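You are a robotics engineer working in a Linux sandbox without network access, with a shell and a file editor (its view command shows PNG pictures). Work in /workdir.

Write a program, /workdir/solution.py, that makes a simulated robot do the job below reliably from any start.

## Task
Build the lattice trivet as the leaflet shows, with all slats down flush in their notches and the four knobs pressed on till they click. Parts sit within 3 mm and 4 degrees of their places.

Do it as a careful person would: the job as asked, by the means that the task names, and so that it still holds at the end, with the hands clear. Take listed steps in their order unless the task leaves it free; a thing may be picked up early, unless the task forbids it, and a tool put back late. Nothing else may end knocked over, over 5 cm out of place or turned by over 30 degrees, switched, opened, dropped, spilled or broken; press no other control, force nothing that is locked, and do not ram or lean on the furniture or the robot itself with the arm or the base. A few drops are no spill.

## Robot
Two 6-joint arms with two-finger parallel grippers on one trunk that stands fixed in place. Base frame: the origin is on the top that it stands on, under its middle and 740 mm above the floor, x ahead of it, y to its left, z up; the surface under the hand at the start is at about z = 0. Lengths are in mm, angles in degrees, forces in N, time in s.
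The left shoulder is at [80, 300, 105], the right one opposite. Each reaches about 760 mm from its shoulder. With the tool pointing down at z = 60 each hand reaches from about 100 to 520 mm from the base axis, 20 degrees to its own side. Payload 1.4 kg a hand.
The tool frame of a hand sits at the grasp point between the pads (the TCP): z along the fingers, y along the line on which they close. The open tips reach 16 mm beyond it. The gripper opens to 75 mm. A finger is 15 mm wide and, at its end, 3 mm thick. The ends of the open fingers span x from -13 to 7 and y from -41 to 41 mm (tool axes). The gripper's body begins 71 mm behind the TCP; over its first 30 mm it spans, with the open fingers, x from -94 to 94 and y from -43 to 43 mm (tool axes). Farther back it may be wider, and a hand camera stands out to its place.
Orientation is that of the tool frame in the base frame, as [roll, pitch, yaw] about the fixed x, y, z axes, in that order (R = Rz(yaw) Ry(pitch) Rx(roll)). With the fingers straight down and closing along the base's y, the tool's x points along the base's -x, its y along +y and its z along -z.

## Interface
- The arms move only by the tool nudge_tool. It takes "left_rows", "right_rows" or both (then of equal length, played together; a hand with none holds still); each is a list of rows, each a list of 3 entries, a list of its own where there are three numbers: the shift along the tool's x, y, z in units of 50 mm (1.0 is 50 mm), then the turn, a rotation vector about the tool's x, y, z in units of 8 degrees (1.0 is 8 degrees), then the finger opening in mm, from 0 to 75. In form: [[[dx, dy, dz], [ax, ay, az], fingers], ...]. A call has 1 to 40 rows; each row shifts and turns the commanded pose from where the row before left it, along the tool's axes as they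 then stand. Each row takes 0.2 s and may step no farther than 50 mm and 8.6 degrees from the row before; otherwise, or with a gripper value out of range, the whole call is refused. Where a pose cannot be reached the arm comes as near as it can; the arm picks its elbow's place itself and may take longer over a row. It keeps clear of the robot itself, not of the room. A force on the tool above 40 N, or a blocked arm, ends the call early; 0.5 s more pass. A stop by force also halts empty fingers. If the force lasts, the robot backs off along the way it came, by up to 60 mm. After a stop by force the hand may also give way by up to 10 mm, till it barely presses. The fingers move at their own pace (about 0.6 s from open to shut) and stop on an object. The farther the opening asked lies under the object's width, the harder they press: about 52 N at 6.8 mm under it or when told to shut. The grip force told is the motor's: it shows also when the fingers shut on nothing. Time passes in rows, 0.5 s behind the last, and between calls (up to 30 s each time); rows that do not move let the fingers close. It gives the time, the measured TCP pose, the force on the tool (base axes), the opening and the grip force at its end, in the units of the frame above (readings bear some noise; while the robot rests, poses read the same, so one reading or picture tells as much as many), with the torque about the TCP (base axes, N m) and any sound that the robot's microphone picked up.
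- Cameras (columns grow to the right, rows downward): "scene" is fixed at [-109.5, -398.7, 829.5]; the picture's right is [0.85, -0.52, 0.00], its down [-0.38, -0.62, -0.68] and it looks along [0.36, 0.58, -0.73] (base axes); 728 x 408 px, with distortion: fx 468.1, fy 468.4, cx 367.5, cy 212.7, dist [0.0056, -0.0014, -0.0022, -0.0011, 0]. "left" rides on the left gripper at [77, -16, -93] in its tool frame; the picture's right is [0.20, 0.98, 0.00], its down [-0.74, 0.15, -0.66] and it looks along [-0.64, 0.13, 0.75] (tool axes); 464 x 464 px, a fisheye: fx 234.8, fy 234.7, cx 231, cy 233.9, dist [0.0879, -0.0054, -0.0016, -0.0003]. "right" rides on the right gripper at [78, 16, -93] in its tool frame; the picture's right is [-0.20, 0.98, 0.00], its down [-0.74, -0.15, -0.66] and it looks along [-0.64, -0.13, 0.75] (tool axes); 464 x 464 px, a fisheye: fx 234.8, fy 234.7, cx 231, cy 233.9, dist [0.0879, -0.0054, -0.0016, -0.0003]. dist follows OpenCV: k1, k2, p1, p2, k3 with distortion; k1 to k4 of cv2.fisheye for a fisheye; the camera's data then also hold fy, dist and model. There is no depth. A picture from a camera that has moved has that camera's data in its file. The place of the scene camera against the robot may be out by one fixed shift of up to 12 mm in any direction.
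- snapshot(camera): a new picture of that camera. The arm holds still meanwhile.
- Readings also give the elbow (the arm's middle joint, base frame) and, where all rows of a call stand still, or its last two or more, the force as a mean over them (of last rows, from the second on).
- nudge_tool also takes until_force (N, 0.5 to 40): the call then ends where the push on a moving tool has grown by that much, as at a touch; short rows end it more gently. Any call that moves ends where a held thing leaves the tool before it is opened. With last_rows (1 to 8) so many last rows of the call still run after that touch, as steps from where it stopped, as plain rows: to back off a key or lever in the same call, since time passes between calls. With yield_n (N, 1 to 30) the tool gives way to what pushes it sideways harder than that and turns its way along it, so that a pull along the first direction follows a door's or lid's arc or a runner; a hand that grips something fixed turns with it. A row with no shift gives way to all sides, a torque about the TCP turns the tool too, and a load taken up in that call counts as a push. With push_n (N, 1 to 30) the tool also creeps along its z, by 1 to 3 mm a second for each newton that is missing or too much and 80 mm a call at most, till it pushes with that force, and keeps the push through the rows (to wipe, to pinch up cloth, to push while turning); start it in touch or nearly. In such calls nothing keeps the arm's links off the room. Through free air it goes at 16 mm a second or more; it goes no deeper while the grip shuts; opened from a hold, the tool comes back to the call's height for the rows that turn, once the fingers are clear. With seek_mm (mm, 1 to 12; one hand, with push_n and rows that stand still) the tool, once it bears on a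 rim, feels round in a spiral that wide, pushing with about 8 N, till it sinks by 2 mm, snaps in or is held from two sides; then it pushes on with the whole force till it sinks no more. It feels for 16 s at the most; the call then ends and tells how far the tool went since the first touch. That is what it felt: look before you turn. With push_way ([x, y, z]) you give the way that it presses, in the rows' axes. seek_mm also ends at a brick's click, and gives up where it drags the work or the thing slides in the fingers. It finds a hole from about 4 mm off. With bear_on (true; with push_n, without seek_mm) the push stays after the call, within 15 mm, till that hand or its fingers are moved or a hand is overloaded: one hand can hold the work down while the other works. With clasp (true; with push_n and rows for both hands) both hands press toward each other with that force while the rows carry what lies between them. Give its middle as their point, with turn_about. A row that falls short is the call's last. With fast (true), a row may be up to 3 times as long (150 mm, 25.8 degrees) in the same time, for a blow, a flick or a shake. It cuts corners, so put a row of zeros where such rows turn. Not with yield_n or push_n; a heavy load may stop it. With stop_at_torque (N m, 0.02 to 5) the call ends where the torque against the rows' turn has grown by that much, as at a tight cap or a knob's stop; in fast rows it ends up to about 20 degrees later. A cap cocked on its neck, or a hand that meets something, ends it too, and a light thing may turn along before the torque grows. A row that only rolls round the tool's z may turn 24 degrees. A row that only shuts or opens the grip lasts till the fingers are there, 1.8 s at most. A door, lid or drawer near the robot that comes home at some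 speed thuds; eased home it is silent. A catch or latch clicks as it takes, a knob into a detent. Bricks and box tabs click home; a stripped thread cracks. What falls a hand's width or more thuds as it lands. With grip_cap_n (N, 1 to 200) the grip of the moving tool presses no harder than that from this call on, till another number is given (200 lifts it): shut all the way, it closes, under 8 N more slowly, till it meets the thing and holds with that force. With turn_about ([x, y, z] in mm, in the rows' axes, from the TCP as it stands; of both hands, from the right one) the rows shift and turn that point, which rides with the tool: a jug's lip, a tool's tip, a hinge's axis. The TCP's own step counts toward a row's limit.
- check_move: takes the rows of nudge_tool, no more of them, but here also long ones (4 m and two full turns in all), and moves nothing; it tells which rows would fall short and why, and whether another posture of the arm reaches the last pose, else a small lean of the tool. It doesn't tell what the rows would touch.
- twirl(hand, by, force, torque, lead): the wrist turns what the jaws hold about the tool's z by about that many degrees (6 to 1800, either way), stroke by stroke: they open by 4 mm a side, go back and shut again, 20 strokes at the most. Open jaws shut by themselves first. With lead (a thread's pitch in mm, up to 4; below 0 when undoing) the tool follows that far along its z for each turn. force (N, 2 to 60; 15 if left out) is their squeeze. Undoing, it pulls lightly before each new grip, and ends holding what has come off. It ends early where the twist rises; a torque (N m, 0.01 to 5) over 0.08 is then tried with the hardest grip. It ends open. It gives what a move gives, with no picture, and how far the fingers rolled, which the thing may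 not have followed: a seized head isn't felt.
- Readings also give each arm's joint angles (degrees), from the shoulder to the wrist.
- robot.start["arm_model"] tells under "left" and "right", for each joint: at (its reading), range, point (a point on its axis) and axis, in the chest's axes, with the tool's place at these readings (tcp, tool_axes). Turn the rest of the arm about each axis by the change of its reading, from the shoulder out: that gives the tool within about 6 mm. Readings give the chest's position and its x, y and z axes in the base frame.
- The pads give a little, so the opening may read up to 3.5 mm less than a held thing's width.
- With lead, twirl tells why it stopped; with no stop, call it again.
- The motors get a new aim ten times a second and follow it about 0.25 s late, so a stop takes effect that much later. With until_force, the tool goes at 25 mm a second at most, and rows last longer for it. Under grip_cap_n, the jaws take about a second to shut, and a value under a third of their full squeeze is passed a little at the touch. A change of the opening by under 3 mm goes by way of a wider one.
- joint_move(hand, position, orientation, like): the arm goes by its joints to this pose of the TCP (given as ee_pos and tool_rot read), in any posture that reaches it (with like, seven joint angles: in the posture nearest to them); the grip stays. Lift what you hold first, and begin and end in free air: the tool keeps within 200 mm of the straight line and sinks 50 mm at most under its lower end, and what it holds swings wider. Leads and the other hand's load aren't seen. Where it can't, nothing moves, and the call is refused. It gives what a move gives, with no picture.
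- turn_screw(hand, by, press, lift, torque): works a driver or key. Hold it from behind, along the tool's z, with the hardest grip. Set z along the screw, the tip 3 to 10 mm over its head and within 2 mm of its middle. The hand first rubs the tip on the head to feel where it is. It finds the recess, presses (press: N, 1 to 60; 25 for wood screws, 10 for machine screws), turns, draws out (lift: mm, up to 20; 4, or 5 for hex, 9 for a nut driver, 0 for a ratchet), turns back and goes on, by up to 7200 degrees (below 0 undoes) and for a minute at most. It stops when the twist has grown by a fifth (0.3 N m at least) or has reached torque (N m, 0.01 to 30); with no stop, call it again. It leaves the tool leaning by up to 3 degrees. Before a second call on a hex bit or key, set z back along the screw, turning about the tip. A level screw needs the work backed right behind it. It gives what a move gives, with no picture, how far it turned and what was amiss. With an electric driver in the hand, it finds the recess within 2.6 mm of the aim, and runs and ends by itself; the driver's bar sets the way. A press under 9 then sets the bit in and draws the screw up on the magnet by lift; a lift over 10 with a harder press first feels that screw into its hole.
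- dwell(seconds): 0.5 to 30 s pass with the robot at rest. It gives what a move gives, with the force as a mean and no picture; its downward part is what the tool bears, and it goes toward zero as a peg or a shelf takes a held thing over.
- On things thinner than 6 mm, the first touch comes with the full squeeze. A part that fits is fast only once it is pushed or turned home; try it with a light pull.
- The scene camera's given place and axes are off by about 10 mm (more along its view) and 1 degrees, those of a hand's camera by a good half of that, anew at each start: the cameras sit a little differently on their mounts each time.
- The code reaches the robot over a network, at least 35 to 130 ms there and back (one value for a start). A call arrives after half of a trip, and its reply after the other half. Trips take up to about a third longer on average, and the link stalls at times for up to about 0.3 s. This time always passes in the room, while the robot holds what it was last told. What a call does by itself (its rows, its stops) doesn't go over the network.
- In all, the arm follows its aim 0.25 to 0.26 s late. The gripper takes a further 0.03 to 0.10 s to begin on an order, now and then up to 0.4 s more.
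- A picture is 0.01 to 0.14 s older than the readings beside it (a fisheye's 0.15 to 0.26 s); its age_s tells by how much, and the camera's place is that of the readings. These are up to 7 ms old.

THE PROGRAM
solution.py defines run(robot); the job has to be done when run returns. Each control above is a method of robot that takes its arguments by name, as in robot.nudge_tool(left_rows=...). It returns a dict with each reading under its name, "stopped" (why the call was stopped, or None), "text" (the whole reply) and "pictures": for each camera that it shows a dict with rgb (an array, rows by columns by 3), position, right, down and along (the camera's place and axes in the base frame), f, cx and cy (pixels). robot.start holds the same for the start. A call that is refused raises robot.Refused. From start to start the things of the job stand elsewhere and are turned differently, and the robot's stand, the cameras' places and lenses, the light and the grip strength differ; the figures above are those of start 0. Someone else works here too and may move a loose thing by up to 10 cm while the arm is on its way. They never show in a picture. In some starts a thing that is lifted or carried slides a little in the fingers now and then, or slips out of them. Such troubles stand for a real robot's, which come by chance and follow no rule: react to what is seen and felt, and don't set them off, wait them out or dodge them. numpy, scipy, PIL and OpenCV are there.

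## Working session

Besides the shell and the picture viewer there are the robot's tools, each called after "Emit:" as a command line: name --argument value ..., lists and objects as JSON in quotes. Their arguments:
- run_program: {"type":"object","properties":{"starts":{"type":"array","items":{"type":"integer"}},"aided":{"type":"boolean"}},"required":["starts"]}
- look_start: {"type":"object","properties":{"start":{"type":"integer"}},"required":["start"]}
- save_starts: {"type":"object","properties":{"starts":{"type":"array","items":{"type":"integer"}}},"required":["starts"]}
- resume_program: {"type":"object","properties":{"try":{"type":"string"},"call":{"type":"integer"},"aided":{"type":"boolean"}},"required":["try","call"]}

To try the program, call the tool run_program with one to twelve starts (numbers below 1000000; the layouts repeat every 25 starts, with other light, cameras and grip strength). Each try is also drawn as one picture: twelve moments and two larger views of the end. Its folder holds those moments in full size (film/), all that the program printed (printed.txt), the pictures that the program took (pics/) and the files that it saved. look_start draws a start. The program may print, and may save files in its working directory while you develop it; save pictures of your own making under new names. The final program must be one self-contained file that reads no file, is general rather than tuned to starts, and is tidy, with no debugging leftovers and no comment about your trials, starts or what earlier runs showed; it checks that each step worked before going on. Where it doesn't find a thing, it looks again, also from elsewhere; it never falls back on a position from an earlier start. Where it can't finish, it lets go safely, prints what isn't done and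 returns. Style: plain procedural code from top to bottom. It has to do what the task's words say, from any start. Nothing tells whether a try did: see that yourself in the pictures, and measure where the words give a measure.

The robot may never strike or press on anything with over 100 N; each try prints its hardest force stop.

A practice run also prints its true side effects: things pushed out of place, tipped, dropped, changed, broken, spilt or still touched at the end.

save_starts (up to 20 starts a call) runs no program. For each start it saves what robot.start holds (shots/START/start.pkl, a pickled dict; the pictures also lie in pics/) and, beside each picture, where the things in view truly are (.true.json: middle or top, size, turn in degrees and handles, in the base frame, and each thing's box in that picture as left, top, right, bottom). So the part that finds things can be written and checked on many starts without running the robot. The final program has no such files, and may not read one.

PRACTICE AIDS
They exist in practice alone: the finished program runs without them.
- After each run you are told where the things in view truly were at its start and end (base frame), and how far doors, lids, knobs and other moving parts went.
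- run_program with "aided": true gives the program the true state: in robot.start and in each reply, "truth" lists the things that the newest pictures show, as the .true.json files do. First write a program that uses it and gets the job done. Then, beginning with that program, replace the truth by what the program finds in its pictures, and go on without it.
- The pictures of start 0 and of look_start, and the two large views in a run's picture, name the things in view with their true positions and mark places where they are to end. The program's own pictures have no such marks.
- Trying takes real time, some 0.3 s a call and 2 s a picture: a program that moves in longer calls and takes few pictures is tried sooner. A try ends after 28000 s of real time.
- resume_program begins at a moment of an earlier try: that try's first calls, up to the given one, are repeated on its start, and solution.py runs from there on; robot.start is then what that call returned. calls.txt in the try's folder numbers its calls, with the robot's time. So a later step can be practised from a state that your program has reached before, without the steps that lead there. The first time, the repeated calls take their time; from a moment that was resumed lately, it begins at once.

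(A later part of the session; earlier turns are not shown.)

```bash
cd /workdir; ls dev; wc -l dev/p*.py; cat dev/p7_steps.py
```

```text
X0.pkl
a.png
a0.png
a22.png
a5.png
b.png
base0.py
base1.py
build.py
cal.pkl
cal2.pkl
dbg.py
ed.py
env.py
fake.py
fit0.pkl
lay.pkl
lay.py
mont.py
o1.txt
o2.txt
p1_geom.py
p2_arm.py
p3_see.py
p4_move.py
p5_find.py
p6_plan.py
p7_steps.py
p8_run.py
plot.py
rl.py
show.py
sm.py
t1.py
t10.py
t11.py
t12.py
t13.py
t14.py
t15.py
t16.py
t17.py
t18.py
t19.py
t2.py
t20.py
t21.py
t22.py
t23.py
t24.py
t25.py
t26.py
t27.py
t28.py
t29.py
t3.py
t30.py
t31.py
t32.py
t33.py
t34.py
t35.py
t36.py
t37.py
t4.py
t5.py
t6.py
t7.py
t8.py
t9.py
tk.py
tour0.pkl
tour22.pkl
tour5.pkl
v0.py
x_all.py
x_all_015.py
x_none.py
x_one.py
x_scan.py
x_survey.py
zoom.py
   85 dev/p1_geom.py
  126 dev/p2_arm.py
  261 dev/p3_see.py
   96 dev/p4_move.py
  288 dev/p5_find.py
  234 dev/p6_plan.py
  381 dev/p7_steps.py
   78 dev/p8_run.py
   17 dev/plot.py
 1566 total
# ---------------------------------------------------------------- looking round

def snapshot(arm):
    reply = arm['robot'].snapshot(camera=arm['name'])
    listen(arm, reply)
    return make_view(reply['pictures'][arm['name']], arm)


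def without_load(view):
    """The view with the held part blanked out."""
    load, mask = view['arm']['load'], view['open'].copy()
    if load:
        half = LENGTH[load['kind']] / 2 + 2
        side = max(SLAT_WIDTH / 2, (half - 2) * (load['kind'] == 'knob')) + 1
        corners = grid(np.linspace(-half, half, 26), [-side, side], [-1, SLAT_HEIGHT + 2])
        pixels = project(view, apply(inv(view['arm']['camera']) @ load['pose'], corners)).round().astype(np.int32)
        for first in range(0, len(pixels) - 4, 4):
            cv2.fillConvexPoly(mask, cv2.convexHull(pixels[first:first + 8]), 0)
    return dict(view, open=mask, classes=view['classes'] * mask[..., None])


def look(cell, arm):
    """A new picture from a hand, which also brings the map and the list of parts up to date."""
    view = snapshot(arm)
    add_to_map(cell, without_load(view))
    list_parts(cell)
    return view


def fold(cell, arm):
    if abs(arm['goal'] - FOLDED).max() > 8:
        travel(cell, arm, tool_pose(arm, FOLDED))


def tour(cell, arm):
    """Pictures from all round an arm's base, each time from other places."""
    stops = {'left': [(100, 0), (70, 0), (50, -80), (40, 0), (10, 0), (-20, 0), (-30, 80), (-45, 0), (-70, 0)],
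             'right': [(10, 0), (33, 0), (50, -20), (68, 0), (62, 45)]}[arm['name']]
    fold(cell, other_arm(cell, arm))
    turn, farther, lean = [(0, 0, 0), (-14, 75, 14), (7, -40, 0)][arm['tours'] % 3]
    arm['tours'] += 1
    arm['opening'], views = 75, []
    for azimuth, roll in stops:
        T = polar_pose(arm, azimuth + turn, (260 if roll else 285) + farther, 150, roll, lean)
        q, spare = solve(arm, T)
        if spare > 0 and clearance(arm, q, 75, tall_boxes(cell, arm)).min() > 18:
            with suppress(Trouble):
                travel(cell, arm, T)
                views.append(snapshot(arm))
    return views


def survey(cell, arm):
    """Maps what is round an arm and learns how its joints err; the first time also where its camera sits."""
    views, leading = tour(cell, arm), arm is cell['left']
    if len(views) < 3:
        raise Lost('the %s hand cannot look round' % arm['name'])
    if not arm['known']:
        camera, share = camera_on_hand(arm, views)
        if share < .6:
            raise Lost('the %s camera does not show its fingers' % arm['name'])
        arm['camera'] = camera
        for view in views:
            develop(view)
    if leading:
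        redraw_map(cell, views, .001)
        find_frame(cell)
    frame = calibrate(cell, arm, views, 20 if leading else 6)
    if leading:
        cell['frame'], cell['leaflet'] = frame, find_leaflet(views)
    redraw_map(cell, views, .001 if leading else .03)
    arm['known'], cell['duds'] = True, []
    list_parts(cell)


def see_frame(cell, view):
    """The frame's pose as a view shows it."""
    outline, view = outline_of(trivet_shape(cell), spacing=3), without_load(view)
    changes = grid(*[np.arange(-9, 10, 1.5)] * 2, [-2, 2], [0], [0], np.arange(-3, 4))
    for moved in (False, True):
        if moved:
            add_to_map(cell, view)
            find_frame(cell)
        T, hits, share = locate(view, outline, inv(view['pose']) @ cell['frame'], changes, [4, 4, 3, 1, 1, 2])
        if hits > 100 and share > .45:
            T = view['pose'] @ T
            cell['frame'] = level(*T[:2, 3], yaw_of(T))
            return T
    raise Lost('the frame is not where it was')


def see_load(view):
    """The held part's pose; also notes how it sits in the fingers, in which it may have slid.

    How high a knob sits does not show: that is found by touch.
    """
    arm = view['arm']
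    load = arm['load']
    if load['kind'] == 'knob':
        slides, spread = grid(np.arange(-12, 12.5, .5), [-.7, 0, .7], [0], [0], [0], [0]), [1.5, .4, .01, .001, .001, .001]
    else:
        shifts = np.arange(-10.5, 11, 1.5)
        slides, spread = grid(shifts, [0], shifts[:-3], [0], np.arange(-10, 11, 2), [0]), [2, .7, 2, .4, 1.5, .6]
    T = inv(arm['camera']) @ between_pads(load['kind'], load['pose'])
    T, hits, share = locate(view, part_outline(load['kind']), T, slides, spread)
    if hits < 15 or share < .35:
        raise Trouble('the part is not in the fingers as it should be')
    load['pose'] = arm['camera'] @ T
    return view['pose'] @ T


# ---------------------------------------------------------------- taking and putting down

def over(cell, T):
    """A part's pose lifted to the carrying height."""
    return raised(T, carry_height(cell) - T[2, 3])


def holding(arm, kind):
    return -4.5 < arm['width'] - (2 * KNOB_AXES[0] if kind == 'knob' else SLAT_WIDTH) < 1.5


def rise(cell, arm):
    """Straight up, till the fingertips or the load are at the carrying height."""
    T = tool_pose(arm, arm['goal'])
    low = (T @ (arm['load']['pose'] if arm['load'] else pose([0, 0, TIP + 4])))[2, 3]
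    if low < carry_height(cell) - 5:
        move(arm, [raised(T, min(15, (carry_height(cell) - low) / 2)), raised(T, carry_height(cell) - low)], 9, slack=30)


def feel_table(arm, T, grip):
    """A knob's pose at the true height of the table, which the open fingertips touch on either side of it."""
    def tips(tool):
        return apply(tool, [[FINGER_FRONT, 0, TIP], [FINGER_BACK[0], 0, TIP]])[:, 2].min()

    move(arm, [raised(T, 20) @ grip], 10)
    move(arm, [raised(T @ grip, -6 - tips(T @ grip))], 4, False)
    return raised(T, tips(arm['pose']) - .2 - T[2, 3])


def take(cell, plan, T):
    """Closes in on the loose part at pose T under the hand and lifts it."""
    arm, kind, grip = plan['arm'], plan['part']['kind'], plan['grip']
    if kind == 'knob':
        T = feel_table(arm, T, grip)
    move(arm, [raised(T, 26) @ grip])
    T = measure(snapshot(arm), kind, T, 3)
    if T is None or norm(gap(T, plan['pose'])[:2]) > 20:
        raise Trouble('the %s part has gone' % kind)
    pick_up(cell, plan, T)


def pick_up(cell, plan, T):
    arm, kind, grip = plan['arm'], plan['part']['kind'], plan['grip']
    move(arm, [raised(T, 22) @ grip, T @ grip], 6)
    for _ in range(2):
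        if kind == 'knob' and norm(gap(arm['pose'], T @ grip)[:3] * [.6, .6, 1]) > 1.5:
            run_up(arm, T @ grip)
    before = arm['pose']
    set_fingers(arm, 0)
    if not holding(arm, kind):
        raise Trouble('the fingers closed to %.1f mm' % arm['width'])
    arm['load'] = {'kind': kind, 'pose': between_pads(kind, inv(before) @ T)}
    cell['parts'] = [part for part in cell['parts'] if part is not plan['part']]
    paint(cell, kind, T, False)
    rise(cell, arm)


def let_go(cell, arm):
    arm['load'] = None
    if arm['opening'] == 0:
        set_fingers(arm, np.clip(arm['width'] + 17, GAPE['long'], 75))
    rise(cell, arm)


def put_down(cell, arm, place):
    """Lays the held part on the table, where the left hand can take it well for its place."""
    for _ in range(4):
        T = plan_put_down(cell, arm, arm['load'], place)
        if T is None:
            raise Trouble('there is no free spot on the table')
        grip = inv(arm['load']['pose'])
        if norm(gap(over(cell, T) @ grip, arm['pose'])[:3]) < 12:
            break
        travel(cell, arm, over(cell, T) @ grip, T @ grip)
        with suppress(Trouble):
            see_load(look(cell, arm))
    move(arm, [over(cell, T) @ grip, raised(T, 10) @ grip], 10)
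    move(arm, [raised(T, -4.5) @ grip], 3, False)
    paint(cell, arm['load']['kind'], T, True)
    let_go(cell, arm)
    list_parts(cell)


def fetch(cell, kind, place):
    """Gets a part of this kind into the left hand, held so that it can go to its place."""
    view = None
    for _ in range(16):
        plan = plan_fetch(cell, kind, place)
        arm = plan['arm']
        if not arm['known']:
            survey(cell, arm)
            continue
        fold(cell, other_arm(cell, arm))
        above = over(cell, plan['pose']) @ plan['grip']
        way = gap(above, arm['pose'])
        if view is None or view['arm'] is not arm or norm(way[:3]) > 25 or norm(way[3:]) > 20:
            arm['opening'] = GAPE[kind]
            travel(cell, arm, above, plan['pose'] @ plan['grip'])
            view = look(cell, arm)
            continue
        T = measure(view, kind, plan['pose'], 6)
        if T is None:
            cell['duds'].append(plan['pose'])
            list_parts(cell)
        elif norm(gap(T, plan['pose'])[:2]) > 12:
            paint(cell, kind, plan['pose'], False)
            paint(cell, kind, T, True)
            list_parts(cell)
        else:
            take(cell, plan, T)
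            if plan['final']:
                return
            put_down(cell, arm, place)
            view = None
    raise Trouble('no %s part could be taken' % kind)


# ---------------------------------------------------------------- fitting

ALONG_SLACK = {'long': 4, 'pale': 1.5, 'red': 1.5, 'knob': 1}


def see_both(cell, place):
    """The held part's place in the frame, and how far off that the part is, in the place's axes."""
    view = snapshot(cell['left'])
    held = see_load(view)
    target = see_frame(cell, view) @ place
    return target, gap(inv(target) @ held)


def at_ends(kind, miss):
    """How far a part is off its place at the worse of its ends: across and upwards."""
    lever = np.radians(LENGTH[kind] / 2) * (kind != 'knob')
    return abs(miss[1]) + lever * abs(miss[5]), miss[2] + lever * abs(miss[4])


def bring(arm, target, shifts, pace=3):
    """Moves the held part through these shifts from its place, where it may touch."""
    return move(arm, target @ pose(shifts) @ inv(arm['load']['pose']), pace, False)


def height_over(arm, target):
    return (inv(target) @ arm['pose'] @ arm['load']['pose'])[2, 3]


def carry_over(cell, place):
    """Carries the held part to over its place, and gives that place turned as suits the hand."""
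    arm = cell['left']
    grip = inv(arm['load']['pose'])
    (cost,), (T,) = holds(cell, arm, arm['load']['kind'], cell['frame'] @ place, grip[None], low_boxes(cell, [], 1, False))
    if cost == np.inf:
        raise Trouble('the part cannot reach its place as it is held')
    travel(cell, arm, over(cell, T) @ grip, T @ grip)
    anchor(arm)
    return inv(cell['frame']) @ T


def line_up(cell, place, rim):
    """Holds the part a little over the rim of its place till it is in line with it."""
    arm = cell['left']
    kind = arm['load']['kind']
    for tries in range(10):
        target, miss = see_both(cell, place)
        slack = .7 + .08 * tries
        if rim + 1.5 < miss[2] < rim + 9 and at_ends(kind, miss)[0] < slack and abs(miss[0]) < slack * ALONG_SLACK[kind]:
            return target
        if norm(miss[:2]) > 20:
            raise Trouble('the frame has been moved')
        run_up(arm, target @ pose([0, 0, rim + 5]) @ inv(arm['load']['pose']))
    raise Trouble('the %s part cannot be lined up' % kind)


def slide_into_line(cell, place, target, miss):
    """Slides a long slat along its notches till its ends are even with the frame, so that the short ones will fit."""
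    aim = 0
    for tries in range(8):
        if abs(miss[0]) < .5 + .05 * tries:
            return
        aim -= .5 * miss[0] * (tries > 0)
        bring(cell['left'], target, [[aim - 7, 0, 4], [aim, 0, .5]], 2.2)
        target, miss = see_both(cell, place)


def fit_slat(cell, place):
    """Lowers the held slat into its notches, deep enough to be let go."""
    arm = cell['left']
    kind = arm['load']['kind']
    for _ in range(4):
        target = line_up(cell, place, SLAT_HEIGHT)
        bring(arm, target, [[0, 0, SLAT_HEIGHT - 8]])
        if height_over(arm, target) < SLAT_HEIGHT - 3.5:
            bring(arm, target, [[0, 0, -3]])
        target, miss = see_both(cell, place)
        if 4 < at_ends(kind, miss)[1] < SLAT_HEIGHT - 5:
            bring(arm, target, [[-3, 0, 5], [3, 0, 3], [-2, 0, 0], [0, 0, -4]], 1.5)
            target, miss = see_both(cell, place)
            if at_ends(kind, miss)[1] > 4:
                bring(arm, target, [[0, 0, miss[2]]])
        if at_ends(kind, miss)[1] < SLAT_HEIGHT - 5:
            if kind == 'long':
                slide_into_line(cell, place, target, miss)
            return
        move(arm, [raised(arm['pose'], SLAT_HEIGHT + 9 - 2 * miss[2] + at_ends(kind, miss)[1])], 5, False)
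    raise Trouble('the %s slat does not go into its notches' % kind)


def press_knob(cell, place, target):
    """Lowers the held knob and, if it meets its pin well, presses ever harder till it clicks.

    A knob that rests on top of the pin tells how high it sits in the fingers.
    """
    arm = cell['left']
    bring(arm, target, [[0, 0, 0]], 2)
    target, miss = see_both(cell, place)
    if miss[2] < PIN_HEIGHT - 3 or (miss[2] < PIN_HEIGHT + 1.5 and norm(miss[:2]) < 2.3):
        for depth in (10, 20, 32):
            if not arm['clicked']:
                bring(arm, target, [[0, 0, -depth]])
            if height_over(arm, target) > PIN_HEIGHT - 3:
                break
    if not arm['clicked'] and miss[2] > PIN_HEIGHT - 2:
        arm['load']['pose'] = arm['load']['pose'] @ pose([0, 0, PIN_HEIGHT - miss[2]])


def fit_knob(cell, place):
    """Sets the held knob on its pin; it is fast once it has clicked."""
    arm = cell['left']
    for _ in range(3):
        target = line_up(cell, place, PIN_HEIGHT)
        arm['clicked'] = False
        with suppress(Trouble):
            press_knob(cell, place, target)
        with suppress(Trouble):
            bring(arm, target, [[0, 0, height_over(arm, target) - 1]])
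        if arm['clicked']:
            return
        bring(arm, target, [[0, 0, PIN_HEIGHT + 8]])
    raise Trouble('the knob does not go onto its pin')


def see_placed(cell, view, kind, place):
    """The pose of the slat that sits at a place and how far it is off that, or None if none sits there."""
    target = see_frame(cell, view) @ place
    outline = part_outline(kind, placed(trivet_shape(cell), inv(place).round()))
    changes = grid(np.arange(-4, 5), [0], np.arange(0, 15, 2), [0], np.arange(-4, 5), [0])
    T, _, share = locate(view, outline, inv(view['pose']) @ target, changes, [2, .3, 1, .3, .5, .15])
    if share < .4 or colour_share(view, kind, T)[0] < .2:
        return None
    return view['pose'] @ T, gap(inv(target) @ view['pose'] @ T)


def inspect(cell, kind, place):
    """Whether a slat that was let go sits right at its place. One that sits badly is taken out again."""
    arm, T = cell['left'], cell['frame'] @ place
    grips, costs = final_grips(cell, kind, place)
    if norm(gap(arm['pose'], T)[:2]) > 60:
        plan = best_grip(cell, arm, {'kind': kind, 'pose': T}, grips, costs)
        arm['opening'] = GAPE[kind]
        travel(cell, arm, over(cell, plan['pose']) @ plan['grip'])
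    seen = see_placed(cell, snapshot(arm), kind, place)
    if seen is None:
        return False
    T, miss = seen
    if at_ends(kind, miss)[1] < 2.5 and (kind != 'long' or abs(miss[0]) < 1):
        return True
    plan = best_grip(cell, arm, {'kind': kind, 'pose': T}, grips, costs)
    arm['opening'] = GAPE[kind]
    travel(cell, arm, over(cell, plan['pose']) @ plan['grip'])
    pick_up(cell, plan, plan['pose'])
    return False
```

```bash
cd /workdir; cat dev/p8_run.py dev/p6_plan.py
```

```text
# ---------------------------------------------------------------- the job

JOBS = ([('long', level(0, y, 0, SEAT_HEIGHT)) for y in LONG_SLOTS]
        + [('pale', level(x, 0, 90, SEAT_HEIGHT)) for x in SHORT_SLOTS[::2]]
        + [('red', level(x, 0, 90, SEAT_HEIGHT)) for x in SHORT_SLOTS[1::2]]
        + [('knob', level(x, y, 0, RAIL_HEIGHT)) for x, y in PINS])
ATTEMPTS = 10


def set_up(robot):
    """Finds the leaflet in the first pictures and draws both hands away from it."""
    cell = {'left': make_arm(robot, 'left'), 'right': make_arm(robot, 'right'), 'frame': None, 'parts': [], 'built': [],
            'duds': [], 'map': np.zeros(MAP.shape[:2] + (len(COLOURS),), np.float32), 'weight': np.zeros(MAP.shape[:2] + (1,))}
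    cell['leaflet'] = find_leaflet([make_view(picture, cell.get(name)) for name, picture in robot.start['pictures'].items()])
    for arm in (cell['right'], cell['left']):
        tcp = arm['pose'][:3, 3]
        azimuth = bearing(arm, tcp)
        drawn_in = polar_pose(arm, azimuth, min(distance(arm, tcp), 260), max(tcp[2], 150), wrap(yaw_of(arm['pose']) + 180 - azimuth))
        with suppress(Trouble):
            follow(arm, swing(arm, arm['goal'], solve(arm, drawn_in)[0]))
    return cell


def free_hands(cell, place):
    """Lifts the hands clear and lays down what they hold."""
    for arm in (cell['left'], cell['right']):
        if arm['load'] and not holding(arm, arm['load']['kind']):
            arm['load'] = None
        if arm['load']:
            rise(cell, arm)
            put_down(cell, arm, place)
        elif arm['opening'] == 0 or arm['pose'][2, 3] < 100:
            let_go(cell, arm)
            look(cell, arm)


def build(cell, kind, place):
    """Brings one part to its place and checks it there. Tells whether that worked."""
    arm, released, trouble = cell['left'], False, None
    for _ in range(ATTEMPTS):
        try:
            if trouble:
                free_hands(cell, place)
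            if isinstance(trouble, Lost) or not arm['known']:
                survey(cell, arm)
                if not released and kind not in [part['kind'] for part in cell['parts']]:
                    survey(cell, cell['right'])
            trouble = None
            if not released:
                if not arm['load']:
                    fetch(cell, kind, place)
                (fit_knob if kind == 'knob' else fit_slat)(cell, carry_over(cell, place))
                released = True
                let_go(cell, arm)
            if kind == 'knob' or inspect(cell, kind, place):
                cell['built'].append((kind, place))
                arm['unlucky'] = []
                return True
            released = False
        except Trouble as error:
            trouble, released = error, released and not arm['load']
            print('%s part: %s' % (kind, trouble))
            for hand in (arm, cell['right']):
                hand['unlucky'], hand['sent to'] = hand['unlucky'] + hand['sent to'], []
    return False


def run(robot):
    cell = set_up(robot)
    for kind, place in JOBS:
        if not build(cell, kind, place):
            break
    with suppress(Trouble):
        free_hands(cell, place)
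    with suppress(Trouble):
        fold(cell, cell['left'])
    left = [kind for kind, _ in JOBS[len(cell['built']):]]
    print('Not done: ' + ', '.join('%d %s' % (left.count(kind), kind) for kind in COUNT if kind in left) if left else 'The trivet is built.')
# ---------------------------------------------------------------- keeping clear

def hand_points(arm, opening):
    """Points on the fingers, the gripper's body and the camera, in the tool's axes."""
    fingers = [np.column_stack([x, side * y, FINGER_Z]) for side in (-1, 1)
               for x in (0 * FINGER_Z + FINGER_FRONT, FINGER_BACK)
               for y in (0 * FINGER_Z + opening / 2, FINGER_THICKNESS + opening / 2)]
    camera = grid(*[[-14, 14]] * 3) @ arm['given camera'][:3, :3].T + CAMERA_PLACE[arm['name']]
    body = grid([-94, -60, -25, 7], [-43, 0, 43], [-71, -101])
    return np.vstack([*fingers, camera, body, [[50, 0, -125], [25, 0, -150]]])


def spheres(arm, q, opening, load=None):
    """Middles and radii of spheres that cover the hand, its load, the wrist and the forearm."""
    points = hand_points(arm, opening)
    if load:
        half = LENGTH[load['kind']] / 2
        points = np.vstack([points, apply(load['pose'], grid(np.linspace(-half, half, 11), [-6, 6], [0, SLAT_HEIGHT]))])
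    moves = links(arm, q)
    motor = arm['point'][4] + np.array([[-35], [-5], [25]]) * arm['axis'][4]
    middles = [apply(moves[..., 5, :, :] @ arm['tool'], points), apply(moves[..., 3, :, :], motor),
               apply(moves[..., 2, :, :], np.linspace(arm['point'][2], arm['point'][3], 6))]
    return np.concatenate(middles, -2), np.r_[[0] * len(points), [35] * 3, [40] * 6]


def other_arm(cell, arm):
    return cell['right' if arm is cell['left'] else 'left']


def tall_boxes(cell, arm):
    """What stands around, each as a pose, a box's low and high corner and the distance to keep from it.

    While one arm works, the other one is folded.
    """
    other = other_arm(cell, arm)
    upright = [(np.eye(4), 20, 62), (np.eye(4), 900, 36), (pose(other['point'][0] * [1, 1, 0]), 400, 75)]
    return ([(cell['leaflet'] @ SHEET, *LEAFLET_BOX, 8), (tool_pose(other, FOLDED), [-94, -61, -260], [94, 61, TIP], 20)]
            + [(foot, [0, 0, 0], [0, 0, height], radius) for foot, height, radius in upright])


def low_boxes(cell, parts, margin, frame=True):
    """The same for the table and what lies on it."""
    boxes = [(np.eye(4), [-2000, -2000, -100], [2000, 2000, 0], margin)]
    boxes += [(pose(cell[name]['point'][0] * [1, 1, 0]), *BASE_PLATE, margin) for name in ('left', 'right')]
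    if frame:
        boxes += [(cell['frame'], [-FRAME_LENGTH / 2, -FRAME_WIDTH / 2, 0],
                   [FRAME_LENGTH / 2, FRAME_WIDTH / 2, trivet_height(cell)], margin)]
    for part in parts:
        half = LENGTH[part['kind']] / 2
        if part['kind'] == 'knob':
            boxes += [(part['pose'], [0, 0, half], [0, 0, half], half + margin)]
        else:
            boxes += [(part['pose'], [-half, -SLAT_WIDTH / 2, 0], [half, SLAT_WIDTH / 2, SLAT_HEIGHT], margin)]
    return boxes


def trivet_height(cell):
    return RAIL_HEIGHT + (KNOB_HEIGHT if any(kind == 'knob' for kind, _ in cell['built']) else PIN_HEIGHT)


def carry_height(cell):
    """How high the underside of a part is carried."""
    return trivet_height(cell) + 14


def clearance(arm, q, opening, boxes, load=None):
    """For the arm's own shoulder and for each box, how much farther off the arm keeps than it has to."""
    middles, radii = spheres(arm, q, opening, load)
    middles = np.swapaxes(middles, -1, -2).copy()
    shoulder = pose(arm['point'][0] * [1, 1, 0], q[..., :1] * arm['axis'][0])
    rooms = []
    for T, low, high, margin in [(shoulder, [-30, -20, 0], [50, 20, 150], 4), *boxes]:
        into = inv(T @ pose(np.add(high, low) / 2))
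        beyond = abs(into[..., :3, :3] @ middles + into[..., :3, 3:]) - np.subtract(high, low)[:, None] / 2
        away = np.sqrt(np.square(beyond.clip(0)).sum(-2)) + beyond.max(-2).clip(None, 0)
        rooms.append((away - radii).min(-1) - margin)
    return np.stack(rooms, -1)


def in_reach(arm, path):
    """Whether the robot itself agrees to a path."""
    picked = np.unique(np.linspace(0, len(path) - 1, 40).round().astype(int))
    rows = rows_for(arm, tool_pose(arm, motor_angles(arm, path[picked])))
    return 'short' not in arm['robot'].check_move(**{arm['name'] + '_rows': rows})['text']


def travel(cell, arm, T, then=None):
    """Takes the tool to pose T, if need be by way of poses nearer to the arm's base. then must be in reach from there."""
    arm['sent to'], tall = [T], tall_boxes(cell, arm)
    boxes = tall + low_boxes(cell, cell['parts'], 8, cell['frame'] is not None)
    stops, opening = [arm['goal'], solve(arm, T)[0]], max(arm['width'], arm['opening'])
    wanted = np.r_[20, [12] * len(tall), [0] * (len(boxes) - len(tall))]
    least = np.minimum(wanted, clearance(arm, np.array(stops), opening, boxes, arm['load']).min(0) - 2)
    for end in tool_pose(arm, np.array(stops)):
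        azimuth = bearing(arm, end[:3, 3])
        roll = wrap(yaw_of(end) + 180 - azimuth)
        vias = grid([azimuth, azimuth - 20, azimuth + 20], [215, 285], [end[2, 3], 125], [roll, roll / 2])
        near, spare = solve(arm, polar_pose(arm, *vias.T))
        stops += list(near[(spare > 2) & (clearance(arm, near, opening, boxes, arm['load']) >= least).all(-1)])

    @cache
    def leg(a, b):
        path = swing(arm, stops[a], stops[b])
        return path if (clearance(arm, path, opening, boxes, arm['load']) >= least).all() else None

    lengths = 25 + abs(np.array(stops)[:, None] - stops).max(-1)
    ways = [(0, *between, 1) for count in range(3) for between in permutations(range(2, len(stops)), count)]
    ways.sort(key=lambda way: lengths[way[:-1], way[1:]].sum())
    free = (way for way in ways if all(leg(*step) is not None for step in sorted(pairwise(way), key=min)))
    for way in islice(free, 8):
        path = np.vstack([leg(a, b) for a, b in pairwise(way)])
        if in_reach(arm, path if then is None else np.vstack([path, straight(arm, [T, then])])):
            return follow(arm, path)
    raise Trouble('there is no free way')


# ---------------------------------------------------------------- choosing grips

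GRIP_HEIGHT = {'long': 12.5, 'pale': 18, 'red': 18, 'knob': 9.3}
GAPE = {'long': 28, 'pale': 28, 'red': 28, 'knob': 38}
RELAY_COST = 25


def raised(T, height):
    return pose([0, 0, height]) @ T


def grips_for(kind, final):
    """Tool poses in a part's axes, and what each costs. Only the final ones let the part be put into the frame."""
    leans, tilts, height = np.arange(-15, 16, 5), [0], GRIP_HEIGHT[kind]
    offsets = {'long': {-19: 0, 19: 6}, 'knob': {0: 0}}.get(kind, {-35: 0, 1: 5, 37: 10})
    if not final and kind == 'knob':
        leans = np.arange(-52, 21, 3)
    elif not final:
        leans, tilts, height = np.arange(-52, 21, 8), np.arange(-24, 25, 8), 12
        offsets = {x: abs(x) / 10 for x in ([-100, -57, -19, 19, 57, 100] if kind == 'long' else [-80, -40, 0, 40, 80])}
    x, lean, tilt = grid(list(offsets), leans, tilts).T
    nil, steep = 0 * x, np.clip(-lean / 45, 0, 1)
    pad = [1.5, 0, 12] if kind == 'knob' else np.column_stack([-2.5 + 3.5 * steep, nil, 9 + 2.5 * steep])
    grips = (pose(np.column_stack([x, nil, nil + height]), np.column_stack([tilt, nil, nil])) @ DOWN
             @ pose(turn=np.column_stack([nil, lean, nil])) @ inv(pose(pad)))
    return grips, np.array([offsets[offset] for offset in x]) + abs(lean) / 2 + tilt ** 2 / 12


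def between_pads(kind, T):
    """The pose that the pads leave to a part which lay at T in the tool's axes before they closed."""
    pad = apply(inv(T), [[0, 0, 9]])[0, 0]
    middle = pose(KNOB_MIDDLE if kind == 'knob' else [pad, 0, SLAT_HEIGHT / 2])
    T = T @ middle
    turn = np.degrees(np.cross(T[:3, 1], [0, 1, 0])) * (kind != 'knob')
    return pose(T[:3, 3] * [1, 0, 1], turn) @ pose(turn=gap(T)[3:]) @ inv(middle)


def holds(cell, arm, kind, T, grips, low):
    """The ways to hold a part at pose T: for each grip the cost of the best one, and the part's pose that goes with it.

    A slat is the same after half a turn, and a knob after any.
    """
    turned = T @ pose(turn=grid([0], [0], np.arange(0, 360, 6 if kind == 'knob' else 180)))
    tools = turned[:, None] @ grips
    (q, over), spare = solve(arm, np.array([tools, raised(tools, carry_height(cell) - T[2, 3])]))
    spare = spare.min(0)
    costs, able = np.full(spare.shape, np.inf), spare > 2.5
    if able.any():
        q, over = q[able], over[able]
        room = clearance(arm, np.array([q, over]), GAPE[kind], tall_boxes(cell, arm)).min(0)
        near = clearance(arm, q, GAPE[kind], low)[:, 1:].min(-1)
        cost = (12 - spare[able]).clip(0) + (35 - room[:, 0]).clip(0) + (20 - room[:, 1:].min(-1)).clip(0)
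        cost += 2 * (2 - near).clip(0) + abs(q[:, 5]) / 40 + abs(over - arm['goal']).max(-1) / 60
        for unlucky in arm['unlucky']:
            cost += 15 * (norm(gap(tools[able], unlucky) * [1, 1, 0, 1, 1, 1], axis=-1) < 25)
        costs[able] = np.where((room.min(-1) < 0) | (near < -3), np.inf, cost)
    return costs.min(0), turned[costs.argmin(0)]


def best_grip(cell, arm, part, grips, costs):
    """The cheapest way to take a part, with costs added for the grips."""
    low = low_boxes(cell, [other for other in cell['parts'] if other is not part], 1, part['pose'][2, 3] < 4)
    cost, poses = holds(cell, arm, part['kind'], part['pose'], grips, low)
    best = np.argmin(cost + costs)
    return {'arm': arm, 'part': part, 'pose': poses[best], 'grip': grips[best], 'cost': (cost + costs)[best]}


def final_grips(cell, kind, place):
    """The grips with which a part can go to its place, and what they cost there."""
    grips, costs = grips_for(kind, True)
    return grips, costs + holds(cell, cell['left'], kind, cell['frame'] @ place, grips, low_boxes(cell, [], 1, False))[0]


def free_spots(cell, kind, near):
    """Poses for a part on bare table within easy reach, the nearest to a pose first."""
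    azimuth, radius, turn = grid(np.arange(-75, 106, 6), np.arange(200, 441, 40),
                                 [0] if kind == 'knob' else [0, -30, 30, -60, 60]).T
    spots = polar_pose(cell['left'], azimuth, radius, 0, turn) @ DOWN
    bare = (cell['map'][..., CHANNEL['table']] > .6) & ~footprint(cell['frame'], FRAME_LENGTH / 2, FRAME_WIDTH / 2)
    room = cv2.distanceTransform(bare.astype(np.uint8), cv2.DIST_L2, 3) * CELL
    spines = apply(spots, grid(np.linspace(-.5, .5, 11) * LENGTH[kind], [0], [0]))
    spots = spots[look_up(room, (spines - MAP[0, 0])[..., 1::-1] / CELL).min(1) > 24]
    return spots[np.argsort(norm(spots[:, :2, 3] - near[:2, 3], axis=1))]


def plan_put_down(cell, arm, load, place):
    """A spot for a held part from which the left hand can take it again for its place; None if there is none."""
    kind, grip = load['kind'], inv(load['pose'])
    grips, costs = final_grips(cell, kind, place)
    least, best = np.inf, None
    for spot in free_spots(cell, kind, arm['pose']):
        (cost,), (T,) = holds(cell, arm, kind, spot, grip[None], low_boxes(cell, cell['parts'], 1))
        if cost < least:
            again = best_grip(cell, cell['left'], {'kind': kind, 'pose': spot}, grips, costs - min(costs.min(), 1e3))
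            if cost + min(again['cost'], 100) < least:
                least, best = cost + min(again['cost'], 100), T
        if least < 20:
            break
    return best


def plan_fetch(cell, kind, place):
    """Which part to take, with which arm and grip. A part that lies badly has to be laid elsewhere first."""
    def plans_for(arm, grips, costs, final):
        return [dict(best_grip(cell, arm, part, grips, costs + 40 * max(.8 - part['match'], 0)), final=final)
                for part in cell['parts'] if part['kind'] == kind]

    grips, costs = final_grips(cell, kind, place)
    plans = plans_for(cell['left'], grips, costs - min(costs.min(), 1e3), True)
    if not any(plan['cost'] < RELAY_COST for plan in plans):
        grips, costs = grips_for(kind, False)
        plans += plans_for(cell['left'], grips, costs + RELAY_COST, False)
        plans += plans_for(cell['right'], grips, costs + RELAY_COST + 8, False)
    for plan in sorted(plans, key=lambda plan: plan['cost']):
        load = {'kind': kind, 'pose': between_pads(kind, inv(plan['grip']))}
        if plan['cost'] < np.inf and (plan['final'] or plan_put_down(cell, plan['arm'], load, place) is not None):
            return plan
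    raise Lost('no %s part is in sight and within reach' % kind)
```

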